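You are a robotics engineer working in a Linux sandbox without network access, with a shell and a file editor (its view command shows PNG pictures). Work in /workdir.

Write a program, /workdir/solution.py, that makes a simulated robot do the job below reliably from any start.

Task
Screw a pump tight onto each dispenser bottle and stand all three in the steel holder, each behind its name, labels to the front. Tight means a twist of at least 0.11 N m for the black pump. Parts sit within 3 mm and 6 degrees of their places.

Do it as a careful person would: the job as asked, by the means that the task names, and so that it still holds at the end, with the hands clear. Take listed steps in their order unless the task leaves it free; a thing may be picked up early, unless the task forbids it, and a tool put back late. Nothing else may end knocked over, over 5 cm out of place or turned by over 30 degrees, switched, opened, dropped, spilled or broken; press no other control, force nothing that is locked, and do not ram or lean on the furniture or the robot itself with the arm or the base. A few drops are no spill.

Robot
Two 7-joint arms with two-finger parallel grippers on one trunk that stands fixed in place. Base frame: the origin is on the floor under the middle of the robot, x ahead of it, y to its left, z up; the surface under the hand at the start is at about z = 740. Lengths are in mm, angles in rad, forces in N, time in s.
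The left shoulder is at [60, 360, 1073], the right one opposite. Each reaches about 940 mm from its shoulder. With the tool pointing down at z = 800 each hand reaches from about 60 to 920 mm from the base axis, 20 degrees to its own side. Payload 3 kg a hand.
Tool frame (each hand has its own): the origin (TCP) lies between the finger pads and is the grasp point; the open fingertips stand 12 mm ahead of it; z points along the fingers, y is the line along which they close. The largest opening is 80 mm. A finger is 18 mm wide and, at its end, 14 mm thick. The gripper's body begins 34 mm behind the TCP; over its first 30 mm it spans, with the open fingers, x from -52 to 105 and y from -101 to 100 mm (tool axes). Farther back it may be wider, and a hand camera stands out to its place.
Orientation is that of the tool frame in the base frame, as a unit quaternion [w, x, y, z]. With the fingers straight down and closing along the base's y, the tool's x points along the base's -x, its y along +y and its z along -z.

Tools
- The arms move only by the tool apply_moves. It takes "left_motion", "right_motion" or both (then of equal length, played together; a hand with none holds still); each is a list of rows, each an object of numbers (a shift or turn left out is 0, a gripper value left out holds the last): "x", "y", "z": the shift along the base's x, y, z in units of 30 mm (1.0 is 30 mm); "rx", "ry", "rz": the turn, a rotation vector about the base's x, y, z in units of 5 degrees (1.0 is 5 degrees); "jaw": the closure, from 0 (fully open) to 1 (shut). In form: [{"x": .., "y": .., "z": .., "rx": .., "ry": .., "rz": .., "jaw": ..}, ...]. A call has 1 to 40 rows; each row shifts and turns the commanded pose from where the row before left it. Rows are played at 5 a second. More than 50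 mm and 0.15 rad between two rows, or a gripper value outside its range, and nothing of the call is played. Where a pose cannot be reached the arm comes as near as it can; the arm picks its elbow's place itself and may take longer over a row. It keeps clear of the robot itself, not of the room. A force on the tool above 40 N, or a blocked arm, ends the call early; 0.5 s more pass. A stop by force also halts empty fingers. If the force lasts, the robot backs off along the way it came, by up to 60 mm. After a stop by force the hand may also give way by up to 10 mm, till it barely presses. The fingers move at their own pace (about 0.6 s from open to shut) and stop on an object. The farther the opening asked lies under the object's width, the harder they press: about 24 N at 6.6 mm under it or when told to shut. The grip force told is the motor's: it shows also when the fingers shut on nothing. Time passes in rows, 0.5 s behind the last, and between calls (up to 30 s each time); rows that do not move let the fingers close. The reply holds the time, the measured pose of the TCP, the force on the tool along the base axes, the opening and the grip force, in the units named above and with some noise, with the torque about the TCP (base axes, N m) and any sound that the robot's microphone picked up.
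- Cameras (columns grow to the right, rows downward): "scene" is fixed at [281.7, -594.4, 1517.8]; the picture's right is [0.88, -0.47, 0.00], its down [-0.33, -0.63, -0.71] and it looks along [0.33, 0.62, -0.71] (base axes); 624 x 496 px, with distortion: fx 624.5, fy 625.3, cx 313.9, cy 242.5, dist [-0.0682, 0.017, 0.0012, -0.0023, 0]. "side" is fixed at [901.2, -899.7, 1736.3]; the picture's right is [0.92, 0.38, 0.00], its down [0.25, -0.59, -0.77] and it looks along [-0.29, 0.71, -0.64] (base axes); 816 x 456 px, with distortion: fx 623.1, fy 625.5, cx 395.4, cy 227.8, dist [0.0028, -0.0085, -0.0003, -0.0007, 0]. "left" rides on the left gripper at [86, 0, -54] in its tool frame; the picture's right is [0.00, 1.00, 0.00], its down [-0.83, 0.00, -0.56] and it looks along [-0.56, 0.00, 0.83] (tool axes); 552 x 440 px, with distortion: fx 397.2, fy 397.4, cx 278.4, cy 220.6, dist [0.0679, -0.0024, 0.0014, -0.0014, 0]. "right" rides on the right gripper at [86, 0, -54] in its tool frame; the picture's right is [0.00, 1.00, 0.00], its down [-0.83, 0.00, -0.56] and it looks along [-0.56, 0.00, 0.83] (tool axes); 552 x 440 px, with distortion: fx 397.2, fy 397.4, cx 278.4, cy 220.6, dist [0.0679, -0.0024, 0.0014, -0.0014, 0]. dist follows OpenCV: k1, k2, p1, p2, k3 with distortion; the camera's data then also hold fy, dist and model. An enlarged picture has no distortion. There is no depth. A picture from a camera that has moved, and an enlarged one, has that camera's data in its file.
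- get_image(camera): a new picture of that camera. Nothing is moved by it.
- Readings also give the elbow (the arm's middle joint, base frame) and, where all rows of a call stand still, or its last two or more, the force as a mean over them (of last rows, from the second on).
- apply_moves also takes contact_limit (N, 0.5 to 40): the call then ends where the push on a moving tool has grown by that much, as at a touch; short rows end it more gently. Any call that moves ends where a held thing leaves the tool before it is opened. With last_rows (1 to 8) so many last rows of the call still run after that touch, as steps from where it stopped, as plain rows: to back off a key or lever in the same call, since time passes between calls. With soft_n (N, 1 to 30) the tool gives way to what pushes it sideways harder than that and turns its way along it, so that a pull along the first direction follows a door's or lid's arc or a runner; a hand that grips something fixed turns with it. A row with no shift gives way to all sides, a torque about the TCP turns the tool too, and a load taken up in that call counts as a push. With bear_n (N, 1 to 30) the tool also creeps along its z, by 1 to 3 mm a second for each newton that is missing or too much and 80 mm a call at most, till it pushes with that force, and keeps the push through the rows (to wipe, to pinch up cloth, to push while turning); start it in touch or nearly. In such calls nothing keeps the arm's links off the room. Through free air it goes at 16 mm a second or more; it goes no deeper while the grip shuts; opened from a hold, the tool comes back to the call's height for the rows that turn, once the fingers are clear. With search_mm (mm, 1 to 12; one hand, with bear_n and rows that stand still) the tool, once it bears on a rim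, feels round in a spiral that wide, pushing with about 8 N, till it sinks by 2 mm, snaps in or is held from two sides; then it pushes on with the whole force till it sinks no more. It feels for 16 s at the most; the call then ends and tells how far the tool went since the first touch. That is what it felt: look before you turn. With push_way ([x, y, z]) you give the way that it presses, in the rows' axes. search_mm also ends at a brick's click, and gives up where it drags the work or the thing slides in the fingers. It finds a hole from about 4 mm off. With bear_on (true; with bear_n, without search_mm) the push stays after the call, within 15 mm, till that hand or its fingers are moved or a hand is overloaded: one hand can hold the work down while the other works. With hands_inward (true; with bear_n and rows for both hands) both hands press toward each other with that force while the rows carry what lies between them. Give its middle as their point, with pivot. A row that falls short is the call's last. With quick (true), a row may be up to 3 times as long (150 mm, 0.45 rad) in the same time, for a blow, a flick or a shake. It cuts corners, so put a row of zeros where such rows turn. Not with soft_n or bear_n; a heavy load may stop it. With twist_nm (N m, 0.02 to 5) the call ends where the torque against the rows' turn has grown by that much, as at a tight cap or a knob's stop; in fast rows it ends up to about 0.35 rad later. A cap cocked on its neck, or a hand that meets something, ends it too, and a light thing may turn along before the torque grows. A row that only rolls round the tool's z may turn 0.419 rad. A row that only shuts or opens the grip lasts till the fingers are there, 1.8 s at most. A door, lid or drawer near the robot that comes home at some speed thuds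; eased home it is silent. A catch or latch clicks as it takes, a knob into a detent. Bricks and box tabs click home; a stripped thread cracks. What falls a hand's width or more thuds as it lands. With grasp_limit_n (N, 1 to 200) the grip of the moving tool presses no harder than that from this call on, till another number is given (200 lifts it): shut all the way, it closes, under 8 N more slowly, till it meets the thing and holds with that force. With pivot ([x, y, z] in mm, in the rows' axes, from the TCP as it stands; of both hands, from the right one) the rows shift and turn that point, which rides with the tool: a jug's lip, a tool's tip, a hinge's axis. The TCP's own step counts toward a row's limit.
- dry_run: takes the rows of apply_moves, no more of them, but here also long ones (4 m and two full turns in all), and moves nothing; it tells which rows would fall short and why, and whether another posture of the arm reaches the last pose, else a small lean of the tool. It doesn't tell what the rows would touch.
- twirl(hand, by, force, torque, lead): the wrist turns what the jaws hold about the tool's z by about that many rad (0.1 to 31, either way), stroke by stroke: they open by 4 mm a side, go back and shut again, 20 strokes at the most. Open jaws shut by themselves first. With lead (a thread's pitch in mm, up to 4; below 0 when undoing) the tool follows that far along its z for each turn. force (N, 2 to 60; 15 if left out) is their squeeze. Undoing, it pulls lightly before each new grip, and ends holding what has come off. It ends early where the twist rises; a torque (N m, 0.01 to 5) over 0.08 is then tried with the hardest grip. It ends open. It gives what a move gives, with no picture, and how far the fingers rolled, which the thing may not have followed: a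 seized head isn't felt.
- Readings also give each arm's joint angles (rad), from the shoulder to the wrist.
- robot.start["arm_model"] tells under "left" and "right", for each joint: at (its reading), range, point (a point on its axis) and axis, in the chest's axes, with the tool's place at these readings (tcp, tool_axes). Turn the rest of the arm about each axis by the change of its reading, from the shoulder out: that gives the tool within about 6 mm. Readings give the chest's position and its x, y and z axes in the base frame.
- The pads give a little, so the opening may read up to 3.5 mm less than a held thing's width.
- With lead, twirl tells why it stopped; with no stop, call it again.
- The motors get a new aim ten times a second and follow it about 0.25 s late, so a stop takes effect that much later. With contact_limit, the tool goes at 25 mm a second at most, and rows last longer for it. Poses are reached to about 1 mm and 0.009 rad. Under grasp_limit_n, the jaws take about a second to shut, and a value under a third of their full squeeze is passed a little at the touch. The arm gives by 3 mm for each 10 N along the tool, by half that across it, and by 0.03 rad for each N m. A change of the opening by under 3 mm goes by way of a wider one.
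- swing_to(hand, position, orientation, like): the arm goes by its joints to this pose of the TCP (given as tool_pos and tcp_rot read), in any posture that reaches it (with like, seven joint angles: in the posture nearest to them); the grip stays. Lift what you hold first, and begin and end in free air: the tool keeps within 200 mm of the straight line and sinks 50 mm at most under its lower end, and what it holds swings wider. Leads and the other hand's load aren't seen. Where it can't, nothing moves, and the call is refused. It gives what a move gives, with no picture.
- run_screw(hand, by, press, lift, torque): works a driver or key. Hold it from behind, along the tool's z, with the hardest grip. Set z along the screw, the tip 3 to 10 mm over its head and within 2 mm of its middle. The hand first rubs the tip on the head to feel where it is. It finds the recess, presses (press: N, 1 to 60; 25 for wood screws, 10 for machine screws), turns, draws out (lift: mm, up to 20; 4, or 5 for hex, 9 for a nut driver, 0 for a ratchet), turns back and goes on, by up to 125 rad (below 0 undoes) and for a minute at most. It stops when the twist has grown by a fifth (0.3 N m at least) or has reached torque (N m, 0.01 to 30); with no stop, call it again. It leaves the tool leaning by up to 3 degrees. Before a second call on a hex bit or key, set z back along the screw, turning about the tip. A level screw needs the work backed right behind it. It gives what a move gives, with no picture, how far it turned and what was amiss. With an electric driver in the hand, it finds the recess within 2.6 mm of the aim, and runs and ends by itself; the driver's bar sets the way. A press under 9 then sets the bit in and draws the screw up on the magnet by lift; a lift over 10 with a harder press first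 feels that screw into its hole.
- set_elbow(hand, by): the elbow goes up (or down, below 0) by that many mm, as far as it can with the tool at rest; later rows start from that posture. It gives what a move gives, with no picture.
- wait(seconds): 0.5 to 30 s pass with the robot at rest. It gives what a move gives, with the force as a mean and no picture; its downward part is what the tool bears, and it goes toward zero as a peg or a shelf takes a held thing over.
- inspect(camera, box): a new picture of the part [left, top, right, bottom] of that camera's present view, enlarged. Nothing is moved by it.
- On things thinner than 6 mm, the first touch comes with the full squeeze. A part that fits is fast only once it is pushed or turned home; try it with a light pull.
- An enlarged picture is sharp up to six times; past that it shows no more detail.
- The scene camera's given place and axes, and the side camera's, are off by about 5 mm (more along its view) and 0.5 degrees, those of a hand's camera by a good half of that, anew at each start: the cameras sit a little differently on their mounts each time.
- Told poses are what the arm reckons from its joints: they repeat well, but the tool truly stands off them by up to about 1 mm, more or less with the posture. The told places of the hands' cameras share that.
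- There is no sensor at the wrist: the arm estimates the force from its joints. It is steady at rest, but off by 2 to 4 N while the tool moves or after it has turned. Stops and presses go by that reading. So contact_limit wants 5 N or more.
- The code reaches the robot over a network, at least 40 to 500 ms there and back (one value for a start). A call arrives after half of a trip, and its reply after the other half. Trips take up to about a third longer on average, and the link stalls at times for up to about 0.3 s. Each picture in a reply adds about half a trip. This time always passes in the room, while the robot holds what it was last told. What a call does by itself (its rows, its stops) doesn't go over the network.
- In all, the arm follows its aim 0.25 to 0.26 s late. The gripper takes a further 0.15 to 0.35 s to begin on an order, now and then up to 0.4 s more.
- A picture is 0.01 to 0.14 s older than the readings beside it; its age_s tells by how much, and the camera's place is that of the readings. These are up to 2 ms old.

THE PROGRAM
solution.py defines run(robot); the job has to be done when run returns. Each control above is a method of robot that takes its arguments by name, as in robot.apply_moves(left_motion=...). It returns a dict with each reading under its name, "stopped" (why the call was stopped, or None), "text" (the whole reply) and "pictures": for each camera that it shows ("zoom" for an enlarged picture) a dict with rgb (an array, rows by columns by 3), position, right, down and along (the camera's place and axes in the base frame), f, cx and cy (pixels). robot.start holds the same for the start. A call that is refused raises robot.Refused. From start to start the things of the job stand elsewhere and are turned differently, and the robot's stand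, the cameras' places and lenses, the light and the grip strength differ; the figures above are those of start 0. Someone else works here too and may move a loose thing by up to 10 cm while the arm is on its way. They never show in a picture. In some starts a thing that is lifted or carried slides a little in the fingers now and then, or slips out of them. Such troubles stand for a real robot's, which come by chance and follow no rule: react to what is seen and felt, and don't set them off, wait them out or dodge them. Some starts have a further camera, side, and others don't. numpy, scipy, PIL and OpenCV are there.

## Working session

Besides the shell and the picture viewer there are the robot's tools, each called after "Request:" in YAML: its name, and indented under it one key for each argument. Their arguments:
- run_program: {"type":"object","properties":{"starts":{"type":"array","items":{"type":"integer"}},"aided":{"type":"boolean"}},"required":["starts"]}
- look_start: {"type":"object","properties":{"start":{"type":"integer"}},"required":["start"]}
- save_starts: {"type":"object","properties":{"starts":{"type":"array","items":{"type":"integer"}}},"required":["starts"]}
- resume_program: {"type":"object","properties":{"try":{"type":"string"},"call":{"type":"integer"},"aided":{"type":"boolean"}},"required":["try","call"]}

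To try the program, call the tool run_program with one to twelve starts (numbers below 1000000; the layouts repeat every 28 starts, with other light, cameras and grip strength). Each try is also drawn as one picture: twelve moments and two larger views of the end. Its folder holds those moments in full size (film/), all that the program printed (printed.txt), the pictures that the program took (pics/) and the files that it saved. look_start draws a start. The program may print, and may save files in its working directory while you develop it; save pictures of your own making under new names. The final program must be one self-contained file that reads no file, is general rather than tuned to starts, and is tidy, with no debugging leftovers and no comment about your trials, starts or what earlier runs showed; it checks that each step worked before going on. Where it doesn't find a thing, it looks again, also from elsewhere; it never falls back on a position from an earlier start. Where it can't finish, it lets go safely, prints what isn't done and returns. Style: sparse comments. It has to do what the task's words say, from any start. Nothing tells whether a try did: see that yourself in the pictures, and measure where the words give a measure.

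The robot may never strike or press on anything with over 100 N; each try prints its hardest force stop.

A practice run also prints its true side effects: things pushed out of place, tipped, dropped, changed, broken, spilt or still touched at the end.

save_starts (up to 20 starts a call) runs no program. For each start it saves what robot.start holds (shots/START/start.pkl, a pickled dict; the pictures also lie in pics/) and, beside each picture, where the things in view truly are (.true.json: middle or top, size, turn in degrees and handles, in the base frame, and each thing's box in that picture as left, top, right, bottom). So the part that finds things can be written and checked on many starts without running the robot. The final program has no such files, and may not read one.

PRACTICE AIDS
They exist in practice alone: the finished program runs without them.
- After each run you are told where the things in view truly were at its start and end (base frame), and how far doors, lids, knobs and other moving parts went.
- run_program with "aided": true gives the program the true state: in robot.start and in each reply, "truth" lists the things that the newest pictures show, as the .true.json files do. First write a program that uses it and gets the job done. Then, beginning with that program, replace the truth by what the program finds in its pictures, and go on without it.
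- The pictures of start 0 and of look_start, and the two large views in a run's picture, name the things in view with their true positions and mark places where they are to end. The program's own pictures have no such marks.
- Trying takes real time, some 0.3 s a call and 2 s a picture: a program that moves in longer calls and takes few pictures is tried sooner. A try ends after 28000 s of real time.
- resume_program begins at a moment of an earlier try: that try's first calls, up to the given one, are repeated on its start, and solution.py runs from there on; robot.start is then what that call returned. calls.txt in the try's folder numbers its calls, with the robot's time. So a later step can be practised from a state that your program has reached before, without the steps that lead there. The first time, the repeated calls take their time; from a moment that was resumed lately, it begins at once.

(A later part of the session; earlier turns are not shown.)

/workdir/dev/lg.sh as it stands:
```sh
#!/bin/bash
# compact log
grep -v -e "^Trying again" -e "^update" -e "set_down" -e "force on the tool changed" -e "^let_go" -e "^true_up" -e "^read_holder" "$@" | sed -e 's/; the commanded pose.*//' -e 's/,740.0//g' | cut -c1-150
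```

Request:
run_program:
  starts: [0,1,2,4,5,7,13,26]
  aided: true

```text
start 0: the program ran to its end; ended at 1337 s after 750 calls; force stops 1, the hardest at 46 N; side effects: none; picture: runs/024_start0/film.png
truly, at the start (base frame, mm): steel bottle holder middle [665.0, 154.0, 762.0], turned 143.0 degrees; shampoo dispenser bottle middle [471.0, 206.0, 816.0], turned -35.0 degrees; conditioner dispenser bottle middle [644.0, 314.0, 816.0], turned -80.0 degrees; shower gel dispenser bottle middle [457.0, 358.0, 816.0], turned -55.0 degrees; black pump middle [588.0, -18.0, 752.0], turned 61.0 degrees; black pump middle [623.0, -246.0, 834.0], turned -130.0 degrees; black pump middle [594.0, -308.0, 834.0], turned -110.0 degrees; white draining rack middle [632.0, -253.0, 807.0], turned -115.0 degrees
truly, at the end (base frame, mm): steel bottle holder middle [665.0, 154.0, 762.0], turned 143.0 degrees; shampoo dispenser bottle middle [563.0, -69.0, 816.0], turned 103.0 degrees; conditioner dispenser bottle middle [666.0, 154.0, 823.0], turned 141.0 degrees; shower gel dispenser bottle middle [457.0, 358.0, 816.0], turned -55.0 degrees; black pump middle [587.0, -23.0, 752.0], turned 63.0 degrees; black pump middle [567.0, -59.0, 838.0], turned 156.0 degrees; black pump middle [658.0, 146.0, 843.0], turned -43.0 degrees

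start 1: the program ran to its end; ended at 891 s after 454 calls; force stops 0; side effects: none; picture: runs/024_start1/film.png
truly, at the start (base frame, mm): steel bottle holder middle [643.0, 67.0, 762.0], turned 50.0 degrees; shampoo dispenser bottle middle [545.0, 232.0, 816.0], turned 4.0 degrees; conditioner dispenser bottle middle [575.0, 418.0, 816.0], turned -168.0 degrees; shower gel dispenser bottle middle [430.0, 384.0, 816.0], turned -119.0 degrees; black pump middle [396.0, -111.0, 834.0], turned -77.0 degrees; black pump middle [400.0, -171.0, 834.0], turned -102.0 degrees; black pump middle [403.0, -240.0, 834.0], turned -82.0 degrees; white draining rack middle [411.0, -173.0, 807.0], turned -87.0 degrees; leaflet middle [899.0, 114.0, 873.0], turned -87.0 degrees
truly, at the end (base frame, mm): steel bottle holder middle [643.0, 67.0, 762.0], turned 50.0 degrees; shampoo dispenser bottle middle [490.0, 42.0, 816.0], turned -7.0 degrees; conditioner dispenser bottle middle [461.0, 236.0, 816.0], turned 64.0 degrees; shower gel dispenser bottle middle [526.0, 168.0, 816.0], turned -162.0 degrees; black pump middle [397.0, -111.0, 834.0], turned -77.0 degrees; black pump middle [400.0, -171.0, 834.0], turned -102.0 degrees; black pump middle [403.0, -240.0, 834.0], turned -82.0 degrees

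start 2: the program ran to its end; ended at 1294 s after 638 calls; force stops 0; side effects: none; picture: runs/024_start2/film.png
truly, at the start (base frame, mm): steel bottle holder middle [531.0, 8.0, 762.0], turned 59.0 degrees; shampoo dispenser bottle middle [589.0, 230.0, 816.0], turned -60.0 degrees; conditioner dispenser bottle middle [657.0, 317.0, 816.0], turned 78.0 degrees; shower gel dispenser bottle middle [447.0, 323.0, 816.0], turned 149.0 degrees; black pump middle [464.0, -188.0, 834.0], turned -88.0 degrees; black pump middle [456.0, -247.0, 834.0], turned -113.0 degrees; black pump middle [426.0, -382.0, 756.0], turned 174.0 degrees; white draining rack middle [466.0, -252.0, 807.0], turned -98.0 degrees; leaflet middle [834.0, -51.0, 873.0], turned -99.0 degrees
truly, at the end (base frame, mm): steel bottle holder middle [531.0, 8.0, 762.0], turned 59.0 degrees; shampoo dispenser bottle middle [489.0, -61.0, 823.0], turned 58.0 degrees; conditioner dispenser bottle middle [480.0, 223.0, 766.0], turned -18.0 degrees; shower gel dispenser bottle middle [362.0, 331.0, 766.0], turned 75.0 degrees; black pump middle [499.0, -67.0, 843.0], turned 59.0 degrees; black pump middle [462.0, 201.0, 763.0], turned -16.0 degrees; black pump middle [426.0, -382.0, 756.0], turned 174.0 degrees; white draining rack middle [466.0, -252.0, 807.0], turned -98.0 degrees

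start 4: the program ran to its end; ended at 1867 s after 935 calls; force stops 0; side effects: none; picture: runs/024_start4/film.png
truly, at the start (base frame, mm): steel bottle holder middle [625.0, 95.0, 762.0], turned 68.0 degrees; shampoo dispenser bottle middle [432.0, 233.0, 816.0], turned -31.0 degrees; conditioner dispenser bottle middle [635.0, 416.0, 816.0], turned 119.0 degrees; shower gel dispenser bottle middle [532.0, 392.0, 816.0], turned 156.0 degrees; black pump middle [568.0, -182.0, 834.0], turned -92.0 degrees; black pump middle [556.0, -241.0, 834.0], turned -117.0 degrees; black pump middle [536.0, -379.0, 752.0], turned 69.0 degrees; white draining rack middle [565.0, -246.0, 807.0], turned -102.0 degrees
truly, at the end (base frame, mm): steel bottle holder middle [628.0, 94.0, 762.0], turned 66.0 degrees; shampoo dispenser bottle middle [595.0, 20.0, 823.0], turned 68.0 degrees; conditioner dispenser bottle middle [635.0, 416.0, 816.0], turned 119.0 degrees; shower gel dispenser bottle middle [662.0, 169.0, 823.0], turned 65.0 degrees; black pump middle [605.0, 15.0, 843.0], turned 68.0 degrees; black pump middle [672.0, 165.0, 843.0], turned 66.0 degrees; black pump middle [539.0, -378.0, 752.0], turned 71.0 degrees; white draining rack middle [565.0, -246.0, 807.0], turned -102.0 degrees

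start 5: the program ran to its end; ended at 2221 s after 1056 calls; force stops 0; side effects: none; picture: runs/024_start5/film.png
truly, at the start (base frame, mm): steel bottle holder middle [647.0, 27.0, 762.0], turned -115.0 degrees; shampoo dispenser bottle middle [598.0, 211.0, 816.0], turned 74.0 degrees; conditioner dispenser bottle middle [647.0, 302.0, 816.0], turned -116.0 degrees; shower gel dispenser bottle middle [425.0, 355.0, 816.0], turned 75.0 degrees; black pump middle [606.0, -236.0, 834.0], turned -58.0 degrees; black pump middle [628.0, -292.0, 834.0], turned -83.0 degrees; black pump middle [693.0, -390.0, 752.0], turned -12.0 degrees; white draining rack middle [639.0, -290.0, 807.0], turned -68.0 degrees
truly, at the end (base frame, mm): steel bottle holder middle [647.0, 27.0, 762.0], turned -115.0 degrees; shampoo dispenser bottle middle [681.0, 101.0, 823.0], turned -115.0 degrees; conditioner dispenser bottle middle [647.0, 26.0, 823.0], turned -113.0 degrees; shower gel dispenser bottle middle [425.0, 355.0, 816.0], turned 75.0 degrees; black pump middle [671.0, 105.0, 843.0], turned -115.0 degrees; black pump middle [637.0, 30.0, 843.0], turned -115.0 degrees; black pump middle [693.0, -390.0, 752.0], turned -12.0 degrees; white draining rack middle [639.0, -290.0, 807.0], turned -68.0 degrees

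start 7: the program ran to its end; ended at 1201 s after 684 calls; force stops 0; side effects: none; picture: runs/024_start7/film.png
truly, at the start (base frame, mm): steel bottle holder middle [464.0, 25.0, 762.0], turned 0.0 degrees; shampoo dispenser bottle middle [492.0, 169.0, 816.0], turned -70.0 degrees; conditioner dispenser bottle middle [616.0, 301.0, 816.0], turned -71.0 degrees; shower gel dispenser bottle middle [388.0, 288.0, 816.0], turned -54.0 degrees; black pump middle [489.0, -206.0, 834.0], turned -89.0 degrees; black pump middle [480.0, -265.0, 834.0], turned -114.0 degrees; black pump middle [484.0, -389.0, 754.0], turned 116.0 degrees; white draining rack middle [490.0, -270.0, 807.0], turned -99.0 degrees; leaflet middle [803.0, 152.0, 873.0], turned -88.0 degrees
truly, at the end (base frame, mm): steel bottle holder middle [464.0, 25.0, 762.0], turned 0.0 degrees; shampoo dispenser bottle middle [384.0, 26.0, 823.0], turned -1.0 degrees; conditioner dispenser bottle middle [559.0, 123.0, 816.0], turned -79.0 degrees; shower gel dispenser bottle middle [389.0, 287.0, 816.0], turned -54.0 degrees; black pump middle [383.0, 15.0, 843.0], turned -2.0 degrees; black pump middle [566.0, 115.0, 837.0], turned 40.0 degrees; black pump middle [485.0, -389.0, 754.0], turned 119.0 degrees; white draining rack middle [490.0, -270.0, 807.0], turned -99.0 degrees

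start 13: the program ran to its end; ended at 1894 s after 1040 calls; force stops 0; side effects: none; picture: runs/024_start13/film.png
truly, at the start (base frame, mm): steel bottle holder middle [562.0, 39.0, 762.0], turned 89.0 degrees; shampoo dispenser bottle middle [460.0, 239.0, 816.0], turned 141.0 degrees; conditioner dispenser bottle middle [678.0, 350.0, 816.0], turned -126.0 degrees; shower gel dispenser bottle middle [427.0, 413.0, 816.0], turned -174.0 degrees; black pump middle [527.0, -205.0, 834.0], turned -68.0 degrees; black pump middle [540.0, -264.0, 834.0], turned -93.0 degrees; black pump middle [578.0, -412.0, 752.0], turned 74.0 degrees; white draining rack middle [551.0, -264.0, 807.0], turned -78.0 degrees; leaflet middle [787.0, 60.0, 873.0], turned -91.0 degrees
truly, at the end (base frame, mm): steel bottle holder middle [562.0, 39.0, 762.0], turned 89.0 degrees; shampoo dispenser bottle middle [560.0, -43.0, 823.0], turned 87.0 degrees; conditioner dispenser bottle middle [562.0, 38.0, 823.0], turned 90.0 degrees; shower gel dispenser bottle middle [461.0, -41.0, 816.0], turned 161.0 degrees; black pump middle [571.0, -44.0, 843.0], turned 87.0 degrees; black pump middle [573.0, 38.0, 844.0], turned 90.0 degrees; black pump middle [487.0, 305.0, 752.0], turned -89.0 degrees; white draining rack middle [551.0, -264.0, 807.0], turned -78.0 degrees

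start 26: the program ran to its end; ended at 1833 s after 897 calls; force stops 0; side effects: none; picture: runs/024_start26/film.png
truly, at the start (base frame, mm): steel bottle holder middle [576.0, 217.0, 762.0], turned 176.0 degrees; shampoo dispenser bottle middle [431.0, 313.0, 816.0], turned -100.0 degrees; conditioner dispenser bottle middle [643.0, 466.0, 816.0], turned -158.0 degrees; shower gel dispenser bottle middle [448.0, 439.0, 816.0], turned 42.0 degrees; black pump middle [470.0, 111.0, 753.0], turned 79.0 degrees; black pump middle [500.0, -13.0, 834.0], turned -91.0 degrees; black pump middle [516.0, -80.0, 834.0], turned -71.0 degrees; white draining rack middle [511.0, -13.0, 807.0], turned -76.0 degrees; leaflet middle [848.0, 112.0, 873.0], turned -89.0 degrees
truly, at the end (base frame, mm): steel bottle holder middle [584.0, 219.0, 762.0], turned 177.0 degrees; shampoo dispenser bottle middle [667.0, 214.0, 823.0], turned 177.0 degrees; conditioner dispenser bottle middle [643.0, 466.0, 816.0], turned -158.0 degrees; shower gel dispenser bottle middle [503.0, 223.0, 823.0], turned 177.0 degrees; black pump middle [470.0, 110.0, 753.0], turned 79.0 degrees; black pump middle [504.0, 234.0, 843.0], turned 177.0 degrees; black pump middle [677.0, 219.0, 843.0], turned 115.0 degrees
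```

```bash
cd /workdir; for s in 0 1 2 4 5 7 13 26; do echo "== $s"; grep -a -e '^!!' -e Traceback -e Error runs/024_start$s/log.txt | cut -c1-130; done; cat /tmp/pt3.txt /tmp/pt15.txt | cut -c1-260
```

```text
== 0
!! #50 v20 sup 0.93 the left hand did not get through: stopped in row 4 (left hand): the held thing left the tool; the commanded p
!! #166 v51 sup 0.37 the right hand did not get through: stopped in row 15 (right hand): the force on the tool passed its limit at
!! #257 v70 sup 0.74 the right hand did not get through: it fell short
!! #377 v101 sup 0.33 the pump is not where it was
!! #631 v157 sup 0.43 the pump does not stay still in the fingers
!! #692 v172 sup 0.00 the pump does not sit right in the fingers
!! #742 v186 sup 0.39 the pump does not stay still in the fingers
== 1
!! #107 v37 sup 0.78 the fingers met something at the pump
!! #160 v52 sup 0.78 the fingers met something at the pump
!! #213 v67 sup 0.78 the fingers met something at the pump
!! #244 v76 sup 0.91 the left hand did not get through: stopped in row 4 (left hand): the held thing left the tool; the commanded 
!! #280 v86 sup 0.70 the left hand did not get through: stopped in row 6 (left hand): the held thing left the tool; the commanded 
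!! #363 v112 sup 0.71 the fingers met something at the pump
!! #449 v138 sup 0.80 the fingers met something at the pump
== 2
!! #165 v45 sup 0.85 the right hand did not get through: it fell short
!! #400 v109 sup 0.86 the right hand did not get through: it fell short
!! #479 v130 sup 0.17 the conditioner does not sit right in the fingers
!! #515 v140 sup 0.16 the conditioner does not sit right in the fingers
== 4
!! #99 v29 sup 0.70 the right hand did not get through: it fell short
!! #186 v49 sup 0.85 the right hand did not get through: it fell short
!! #484 v136 sup 0.79 the shampoo slipped out of the fingers
!! #598 v166 sup 0.85 the right hand did not get through: it fell short
!! #832 v229 sup 0.00 the rack is not where it was
!! #879 v241 sup 0.16 the rack is not where it was
!! #926 v253 sup 0.16 the rack is not where it was
== 5
!! #185 v61 sup 0.86 the right hand did not get through: it fell short
!! #864 v273 sup 0.28 no pump was found
!! #902 v289 sup 0.21 no pump was found
!! #940 v305 sup 0.32 no pump was found
!! #978 v321 sup 0.20 no pump was found
!! #1016 v337 sup 0.18 no pump was found
!! #1054 v353 sup 0.19 no pump was found
== 7
!! #214 v60 sup 0.80 the fingers met something at the shampoo
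!! #565 v156 sup 0.87 the right hand did not get through: it fell short
!! #620 v171 sup 0.68 the right hand did not get through: it fell short
!! #678 v186 sup 0.87 the right hand did not get through: it fell short
== 13
!! #150 v43 sup 0.86 the right hand did not get through: it fell short
!! #528 v139 sup 0.86 the right hand did not get through: it fell short
!! #845 v220 sup 0.26 the pump does not sit right in the fingers
!! #923 v241 sup 0.52 there is no free way for the right hand
!! #960 v251 sup 0.53 there is no free way for the right hand
!! #998 v261 sup 0.52 there is no free way for the right hand
!! #1034 v271 sup 0.52 there is no free way for the right hand
== 26
!! #119 v40 sup 0.19 the tube did not go into the bottle
!! #199 v59 sup 0.26 the pump does not sit right in the fingers
!! #769 v206 sup 0.02 the pump does not sit right in the fingers
!! #803 v215 sup 0.88 the right hand did not get through: it fell short
!! #833 v224 sup 0.90 the fingers met something at the pump
!! #863 v233 sup 0.76 the fingers met something at the pump
!! #893 v242 sup 0.75 the fingers met something at the pump
    there is no free way for the right hand [406.67 -68.97 955.3 ] [ 470. -430. 1180.] 
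     from slack 9.00 q[ 2.1  -0.56 -1.4   2.48 -0.72  0.91  0.7 ] shamp:25 stand:16 
     to slack 0.71 q[-0.17 -0.46  0.    2.25  0.    1.34 -0.17]  
     hi slack 0.71 q[-0.17 -0.45  0.    2.33  0.    1.27 -0.17]  
     way shamp:25 stand:-19
3 FAIL 35s 112 shaL ^67 (407,-69,-78) ! there is no free way for the right hand.
    the right hand can't reach there [ 470. -430. 1180.] [ 360.74 -352.64  820.94] 
     from slack 9.00 q[-0.17 -0.46  0.    2.25  0.    1.34 -0.17]  
     to slack -1.00 q[ 1.8  -0.25 -1.83  3.04  0.25 -0.42 -0.66] rack:1 stand:32 
     hi slack 0.23 q[-0.04 -1.09 -0.    2.81  0.14  1.1  -0.42]  
     way rack:1 stand:13
15 FAIL 81s 355 shaL (593,97,-78) shaL shoL ^56 (593,97,-78) shoL pum- pumR110 ! the right hand can't reach there. pum- pumR110 ! the right hand can't reach there. pum- pumR110 ! the right hand can't reach there. pum- pumR110 ! the right hand can't reach there
```

```bash
cd /workdir; for s in 0 1 2 4 5 7 13 26; do stat -c '%n %y' runs/024_start$s/log.txt runs/024_start$s/film.png | cut -c1-60; done; ls runs/024_start0; head -30 runs/024_start0/calls.txt | cut -c1-150; bash dev/lg.sh runs/024_start0/log.txt | head -120
```

```text
runs/024_start0/log.txt 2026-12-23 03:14:54.500521968 +0000
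runs/024_start0/film.png 1970-01-01 00:00:00.000000000 +0000
runs/024_start1/log.txt 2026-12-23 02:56:59.460570247 +0000
runs/024_start1/film.png 1970-01-01 00:00:00.000000000 +0000
runs/024_start2/log.txt 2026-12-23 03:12:20.448528886 +0000
runs/024_start2/film.png 1970-01-01 00:00:00.000000000 +0000
runs/024_start4/log.txt 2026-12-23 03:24:20.657874703 +0000
runs/024_start4/film.png 1970-01-01 00:00:00.000000000 +0000
runs/024_start5/log.txt 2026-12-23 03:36:16.640464389 +0000
runs/024_start5/film.png 1970-01-01 00:00:00.000000000 +0000
runs/024_start7/log.txt 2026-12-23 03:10:16.840534438 +0000
runs/024_start7/film.png 1970-01-01 00:00:00.000000000 +0000
runs/024_start13/log.txt 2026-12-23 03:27:35.216487805 +0000
runs/024_start13/film.png 1970-01-01 00:00:00.000000000 +000
runs/024_start26/log.txt 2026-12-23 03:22:08.220502490 +0000
runs/024_start26/film.png 1970-01-01 00:00:00.000000000 +000
calls.txt
data.pkl
film
film.png
log.txt
pics
printed.txt
solution.py
1 1.6 s swing_to
2 3.6 s swing_to
3 3.8 s get_image
4 5.2 s swing_to
5 5.3 s get_image
6 7.0 s swing_to
7 7.1 s get_image
8 8.5 s swing_to
9 8.6 s get_image
10 10.9 s swing_to
11 12.8 s swing_to
12 12.9 s get_image
13 14.3 s swing_to
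14 14.4 s get_image
15 16.0 s swing_to
16 16.1 s get_image
17 17.5 s swing_to
18 17.6 s get_image
19 19.9 s swing_to
20 52.9 s swing_to
21 53.0 s inspect
22 55.9 s apply_moves
23 56.1 s inspect
24 59.1 s apply_moves
25 59.2 s inspect
26 62.2 s apply_moves
27 62.4 s inspect
28 67.0 s swing_to
29 71.8 s swing_to
30 71.9 s inspect
 look_round=> v10 conditi(643.4,313.5 -14.8) 0.86 TRUE[644, 314, 816] -80 t0 mount [-0.65 -0.25  3.96] 
 look_round=> v14 shampoo(471.6,206.4 23.0) 0.92 TRUE[471, 206, 816] -35 t0 mount [-0.9  -1.18 -1.18] 
bring_to_work #40 v19 shampoo(471.6,206.4 23.0)
 plan=> [L,G(z122 yaw210 lean0),(540.0,-69.0 -150.0)] 14s
 sight=> v19 shampoo(470.5,206.5 23.0) 0.93 TRUE[471, 206, 816] -35 t0 
      #50 t=134.6 apply_moves stopped: stopped in row 4 (left hand): the held thing left the tool
!! #50 v20 sup 0.93 the left hand did not get through: stopped in row 4 (left hand): the held thing left the tool
bring_to_work #73 v28 shampoo(470.2,206.1 10.1)
 plan=> [L,G(z122 yaw240 lean0),(540.0,-69.0 180.0)] 15s
 sight=> v28 shampoo(470.3,206.5 10.1) 0.92 TRUE[470, 206, 816] -37 t0 
 check_grip=> #80 v29 grip(-0.7,0.3,123.8 -120.6 t0.8) shampoo(469.7,207.8,788.1 10.4 t0.9) 0.74 w51.6 TRUE[470, 207, 866] -38 t0 
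 check_grip=> #84 v30 grip(-3.4,-0.4,131.9 -120.1 t1.6) shampoo(536.5,-70.8,781.5 179.6 t0.7) 0.75 w51.6 TRUE[538, -69, 868] 132 t1 
 feed=> #91 (540.8,-68.9,738.3 -180.0) for (540.0,-69.0 180.0) 
fit_pump #111 v39 shampoo(545.5,-66.7 -174.9) G(z59 yaw18 lean90)
 look_round=> v39 shampoo(543.7,-66.2 -174.9) 0.92 TRUE[543, -66, 816] 133 t0 mount [-1.03 -1.09 -1.03] 
  label 131.9 rel -53.2
 steady #119 v43 shampoo(543.7,-66.2 -174.9) G(z59 yaw18 lean90)
  sight=> v43 shampoo(543.2,-65.7 -174.9) 0.95 TRUE[543, -66, 816] 133 t0 
  sight=> v44 shampoo(543.6,-67.3 -174.9) 0.97 TRUE[543, -67, 816] 133 t0 
 fetch_pump #132 v45 (543.6,-67.3,883.3 131.9)
  plan=> [R,G(z16 yaw240 lean0),(543.6,-67.3,943.3 131.9)] 
  sight=> v45 pump(632.9,-254.0,875.0 -129.8) 0.85 TRUE[623, -246, 834] -130 t0 
  check_grip=> #146 v46 grip(-4.3,0.4,16.6 -119.5 t12.7) pump(634.5,-258.0,1019.3 -130.3 t12.8) 0.70 w30.3 TRUE[624, -246, 980] -130 t0 
  check_grip=> #149 v47 grip(-1.0,0.5,17.3 -120.0 t0.7) pump(548.1,-66.8,1036.6 130.9 t12.2) 0.79 w30.3 TRUE[566, -57, 1001] 130 t13 
  check_grip=> #151 v48 grip(-2.1,0.3,17.6 -120.0 t0.7) pump(543.8,-67.4,1036.3 131.7 t1.2) 0.77 w30.3 TRUE[555, -59, 998] 131 t1 
  check_grip=> #154 v49 grip(-2.1,0.3,17.8 -120.0 t2.8) pump(544.8,-67.6,991.7 131.8 t2.9) 0.78 w30.3 TRUE[555, -60, 954] 131 t0 
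      off #161 right [ 0.96 -0.1   3.95] [ 0.18 -0.01 -0.14] [ 0.31  0.28  0.24  2.19 -0.11  0.65 -2.73]
  check_grip=> #163 v50 grip(-16.0,0.2,39.3 -116.2 t28.1) pump(529.9,-69.6,871.6 128.6 t25.7) 0.37 w30.3 TRUE[553, -59, 856] 132 t0 
 feed=> #164 (543.9,-66.9,869.6 132.4 t0.3) for (543.6,-67.3,883.3 131.9) 
      off #165 right [ 5.14  1.2  -8.85] [ 0.18 -0.19  0.34] [ 0.62  0.25 -0.17  2.37 -0.98  0.09 -1.95]
      #166 t=345.7 apply_moves stopped: stopped in row 15 (right hand): the force on the tool passed its limit at 46 N (the readings are from after th
!! #166 v51 sup 0.37 the right hand did not get through: stopped in row 15 (right hand): the force on the tool passed its limit at 46 N (the readings 
      off #167 right [ 2.3 -2.5 -0.8] [-0.23 -0.49 -0.34] [ 0.87  0.27 -0.44  2.44 -0.71 -0.04 -0.47]
      off #169 right [ 1.7 -2.6 -1.1] [-0.31 -0.57 -0.36] [ 0.75 -0.12 -0.24  2.41 -0.37  0.38 -0.83]
      off #171 left [ 1.08 13.62 -2.77] [-5.05 -0.51 -4.41] [ 1.25  0.92 -0.27  1.87 -1.73  1.28 -0.24]
      off #172 left [ 0.58 13.52 -2.67] [-4.89 -0.49 -4.41] [ 1.28  0.52 -0.31  2.07 -1.76  1.26 -0.44]
fit_pump #193 v59 shampoo*(550.8,-58.7 38.8) G(z59 yaw18 lean90)
 look_round=> v59 shampoo*(548.5,-58.0 49.8) 0.77 TRUE[547, -58, 816] 126 t0 mount [-1.01 -1.19 -0.97] 
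  label 125.5 rel 75.8
 steady #201 v63 shampoo*(548.5,-58.0 49.8) G(z59 yaw18 lean90)
  sight=> v63 shampoo*(548.5,-57.6 49.8) 0.83 TRUE[547, -58, 816] 126 t0 
  sight=> v64 shampoo*(549.1,-58.8 45.8) 0.79 TRUE[548, -59, 816] 126 t0 
 sight=> v65 pump(548.7,-58.7,883.8 48.9) 0.78 TRUE[554, -68, 843] 38 t0 
 stroke=> #229 0.05 209 z898.2 gf23.8 -0.21/30.9 -0.32/30.9 -0.32/30.9 -0.37/45.9 
      off #230 right [ 0.1   0.3  -5.06] [-0.07 -0.09  0.39] [ 1.15  0.27 -0.62  2.1   0.2   0.83  1.64]
 sight=> v66 pump(548.8,-58.9,881.8 -154.5) 0.78 TRUE[546, -48, 841] -171 t0 
      off #232 right [ 0.91  0.23 -4.1 ] [-0.35  0.09  0.12] [ 0.75  0.23 -0.21  2.1   0.06  0.83 -1.51]
 sight=> v67 pump(549.1,-58.4,881.9 -154.0) 0.73 TRUE[546, -48, 841] -171 t0 
      off #234 right [ 0.44  0.04 -4.41] [-0.29  0.18  0.17] [ 0.75  0.24 -0.2   2.1   0.07  0.81 -1.52]
      off #235 right [-0.16 -0.16 -4.41] [-0.23  0.28  0.01] [ 0.78  0.34 -0.23  2.12  0.11  0.7  -1.55]
      off #236 right [-0.37  0.03 -4.4 ] [-0.35  0.42  0.02] [ 0.78  0.33 -0.23  2.12  0.11  0.7  -1.55]
      off #237 right [ 0.05 -0.37 -3.82] [-0.13  0.22  0.03] [ 0.78  0.33 -0.23  2.13  0.12  0.69 -1.55]
      off #238 right [ 0.09 -0.32 -3.68] [-0.09  0.19  0.03] [ 0.78  0.33 -0.23  2.13  0.12  0.69 -1.55]
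      off #239 right [-0.01 -0.32 -3.68] [-0.09  0.19  0.03] [ 0.78  0.33 -0.23  2.13  0.12  0.69 -1.55]
      off #240 right [-0.51 -0.12 -4.33] [0.   0.07 0.22] [ 1.17  0.4  -0.63  2.12  0.35  0.72  0.9 ]
      off #241 right [-0.51 -0.02 -4.39] [ 0.18 -0.03  0.04] [ 1.3   0.44 -0.76  2.12  0.45  0.74  1.55]
      off #242 right [ 0.19  0.38 -4.59] [ 0.18 -0.03  0.04] [ 1.29  0.44 -0.76  2.11  0.45  0.74  1.55]
 stroke=> #242 0.05 400 z895.6 gf24.0 -0.31/30.9 -0.25/30.9 -0.25/30.9 -0.29/45.9 
      off #243 right [-0.51  0.08 -4.59] [ 0.18 -0.03  0.04] [ 1.36  0.31 -0.84  2.09  0.32  0.85  1.64]
 sight=> v68 pump(548.6,-58.7,880.0 13.9) 0.75 TRUE[548, -70, 839] -2 t0 
      off #245 right [ 1.06  0.92 -5.14] [-0.32 -0.04  0.67] [ 0.94  0.24 -0.4   2.1   0.12  0.82 -1.35]
 sight=> v69 pump(549.2,-58.4,880.2 9.9) 0.74 TRUE[548, -70, 839] -2 t0 
      off #247 right [ 0.61  1.09 -5.13] [-0.31 -0.19  0.27] [ 0.94  0.26 -0.4   2.1   0.13  0.8  -1.29]
      off #248 right [ 0.71  0.79 -4.63] [-0.31 -0.19  0.43] [ 0.95  0.36 -0.4   2.12  0.21  0.69 -1.34]
      off #249 right [ 0.31  0.25 -5.67] [-0.33  0.05  0.33] [ 0.94  0.35 -0.39  2.12  0.21  0.7  -1.33]
      off #250 right [ 0.77  0.94 -4.97] [-0.33  0.05  0.38] [ 0.94  0.35 -0.4   2.12  0.21  0.71 -1.33]
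      off #251 right [ 0.36  0.45 -5.19] [-0.46  0.16  0.44] [ 0.94  0.35 -0.4   2.12  0.2   0.71 -1.33]
      off #252 right [ 0.46  1.04 -4.94] [-0.46  0.16  0.49] [ 0.94  0.35 -0.39  2.12  0.2   0.71 -1.33]
      off #253 right [ 0.36  0.74 -5.24] [-0.13  0.03  0.49] [ 0.94  0.35 -0.39  2.12  0.21  0.7  -1.34]
      off #254 right [ 0.26  0.33 -5.49] [0.03 0.15 0.1 ] [ 1.36  0.48 -0.83  2.11  0.52  0.77  1.08]
      off #255 right [-0.04  0.33 -5.56] [0.04 0.05 0.7 ] [ 1.43  0.52 -0.9   2.1   0.59  0.79  1.52]
      off #256 right [ 0.46  1.23 -5.56] [0.04 0.05 0.7 ] [ 1.43  0.52 -0.9   2.1   0.59  0.79  1.52]
 stroke=> #256 0.06 578 z894.3 gf23.9 -0.26/30.9 -0.39/30.9 -0.39/30.9 -0.45/45.9 
      off #257 right [ 0.66  0.73 -6.46] [0.04 0.05 0.7 ] [ 1.53  0.41 -1.03  2.08  0.46  0.89  1.6 ]
!! #257 v70 sup 0.74 the right hand did not get through: it fell short
bring_to_work #282 v78 conditi(643.3,313.0 13.1)
 plan=> [L,G(z122 yaw30 lean0),(513.3,-179.3 90.0)] 9s
 sight=> v78 conditi(643.6,313.0 13.1) 0.84 TRUE[644, 314, 816] -80 t0 
 check_grip=> #293 v79 grip(0.5,0.0,122.8 29.7) conditi(643.3,312.7,788.9 13.3 t0.3) 0.14 w51.9 TRUE[644, 313, 866] -80 t0 
 check_grip=> #299 v80 grip(1.2,-0.2,120.9 29.7 t0.7) conditi(513.8,-176.9,792.3 89.8 t0.6) 0.22 w51.9 TRUE[514, -177, 867] -4 t0 
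 feed=> #305 (513.8,-179.1,741.0 90.3) for (513.3,-179.3 90.0) 
fit_pump #325 v89 conditi(515.6,-179.5 99.0) G(z59 yaw-6 lean90)
 look_round=> v89 conditi(514.4,-178.8 99.0) 0.89 TRUE[513, -179, 816] -3 t0 mount [-0.86 -1.09 -0.61] 
  label -4.7 rel -103.7
 steady #333 v93 conditi(514.4,-178.8 99.0) G(z59 yaw-6 lean90)
  sight=> v93 conditi(514.1,-178.6 99.0) 0.97 TRUE[513, -179, 816] -3 t0 
  sight=> v94 conditi(514.3,-178.9 99.0) 0.95 TRUE[513, -179, 816] -4 t0 
 fetch_pump #343 v95 (514.3,-178.9,883.3 -4.7)
  plan=> [R,G(z16 yaw-90 lean0),(514.3,-178.9,943.3 -4.7)] 
  sight=> v95 pump(605.7,-312.5,875.0 -110.1) 0.86 TRUE[594, -308, 834] -110 t0 
  check_grip=> #357 v96 grip(-0.6,0.2,16.3 -90.0 t0.3) pump(606.1,-312.3,1020.2 -110.1 t0.3) 0.82 w30.3 TRUE[594, -308, 980] -110 t0 
  check_grip=> #360 v97 grip(-0.7,-0.4,17.1 -89.9) pump(514.9,-179.3,1035.3 -5.3 t0.3) 0.88 w30.3 TRUE[513, -192, 996] -5 t0 
  check_grip=> #363 v98 grip(-1.1,-0.8,17.8 -89.9 t0.9) pump(514.7,-179.6,990.9 -4.9 t1.1) 0.77 w30.3 TRUE[512, -193, 952] -4 t0 
  check_grip=> #370 v99 grip(-5.7,0.9,41.1 -90.1 t11.1) pump(513.1,-173.2,874.5 -4.6 t10.5) 0.31 w30.3 TRUE[512, -191, 859] -4 t1 
      off #371 right [-1.39  2.73  1.  ] [-0.52 -0.01  0.22] [ 0.24  0.03  0.11  2.52  0.31  0.51 -1.41]
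 feed=> #371 (512.8,-176.5,877.0 -4.5 t0.5) for (514.3,-178.9,883.3 -4.7) 
      off #372 right [ 0.11  4.33 -7.2 ] [-0.45 -0.26  0.2 ] [ 0.24  0.06  0.11  2.51  0.32  0.48 -1.42]
 stroke=> #375 0.02 183 z905.5 gf24.6 -0.11/30.9 -0.06/30.6 -0.06/30.6 -0.08/45.6 
      off #376 right [-0.18 -2.77 -4.8 ] [-0.3   0.17 -0.12] [ 0.36 -0.07 -0.03  2.49  0.25  0.64  1.84]
!! #377 v101 sup 0.33 the pump is not where it was
      off #378 right [-0.58 -2.67 -5.1 ] [-0.3   0.17 -0.12] [ 0.35 -0.13 -0.02  2.46  0.22  0.72  1.87]
fit_pump #402 v109 conditi*(516.0,-179.7 170.5) G(z59 yaw-6 lean90)
 look_round=> v109 conditi*(514.7,-178.6 162.7) 0.79 TRUE[513, -178, 816] -5 t0 mount [-0.89 -1.23 -0.32] 
  label -6.0 rel -168.8
 steady #410 v113 conditi*(514.7,-178.6 162.7) G(z59 yaw-6 lean90)
  sight=> v113 conditi*(514.6,-178.9 162.7) 0.80 TRUE[513, -178, 816] -5 t0 
  sight=> v114 conditi*(514.9,-179.2 163.1) 0.79 TRUE[514, -179, 816] -5 t0 
 sight=> v115 pump(514.8,-179.1,883.0 171.9) 0.86 TRUE[515, -168, 842] 172 t0 
 stroke=> #434 0.06 344 z898.1 gf24.2 -0.15/30.3 -0.18/30.3 -0.18/30.3 -0.24/46.2 
      off #435 right [-0.6  -0.41 -4.66] [0.16 0.07 0.02] [ 0.39 -0.01 -0.01  2.41  0.01  0.74  1.74]
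 sight=> v116 pump(514.3,-179.2,881.9 10.7) 0.85 TRUE[516, -190, 841] 11 t0 
      off #437 right [-0.01  0.14 -4.07] [-0.4  -0.12  0.14] [ 0.37 -0.01  0.01  2.4  -0.01  0.74 -1.37]
 sight=> v117 pump(514.3,-178.7,881.6 11.0) 0.85 TRUE[515, -190, 841] 11 t0 
      off #439 right [ 0.52  0.89 -4.17] [-0.4  -0.12  0.28] [ 0.37  0.02  0.01  2.41 -0.01  0.72 -1.38]
      off #440 right [ 0.42  0.49 -3.77] [-0.4  -0.12  0.28] [ 0.37  0.13  0.02  2.43 -0.02  0.58 -1.37]
      off #441 right [ 0.22  0.73 -4.12] [-0.08 -0.46  0.42] [ 0.36  0.12  0.02  2.44 -0.01  0.58 -1.38]
      off #442 right [ 0.06  0.9  -4.05] [-0.23 -0.18 -0.01] [ 0.36  0.12  0.02  2.43 -0.01  0.59 -1.38]
      off #443 right [ 0.03  1.1  -4.31] [-0.34 -0.24  0.01] [ 0.36  0.12  0.02  2.43 -0.01  0.59 -1.38]
      off #444 right [-0.07  0.8  -4.21] [-0.2  -0.06  0.01] [ 0.36  0.12  0.02  2.43 -0.    0.59 -1.38]
      off #445 right [-0.26  0.4  -4.06] [ 0.17 -0.    0.21] [ 0.52  0.12 -0.14  2.44  0.04  0.59  1.2 ]
```

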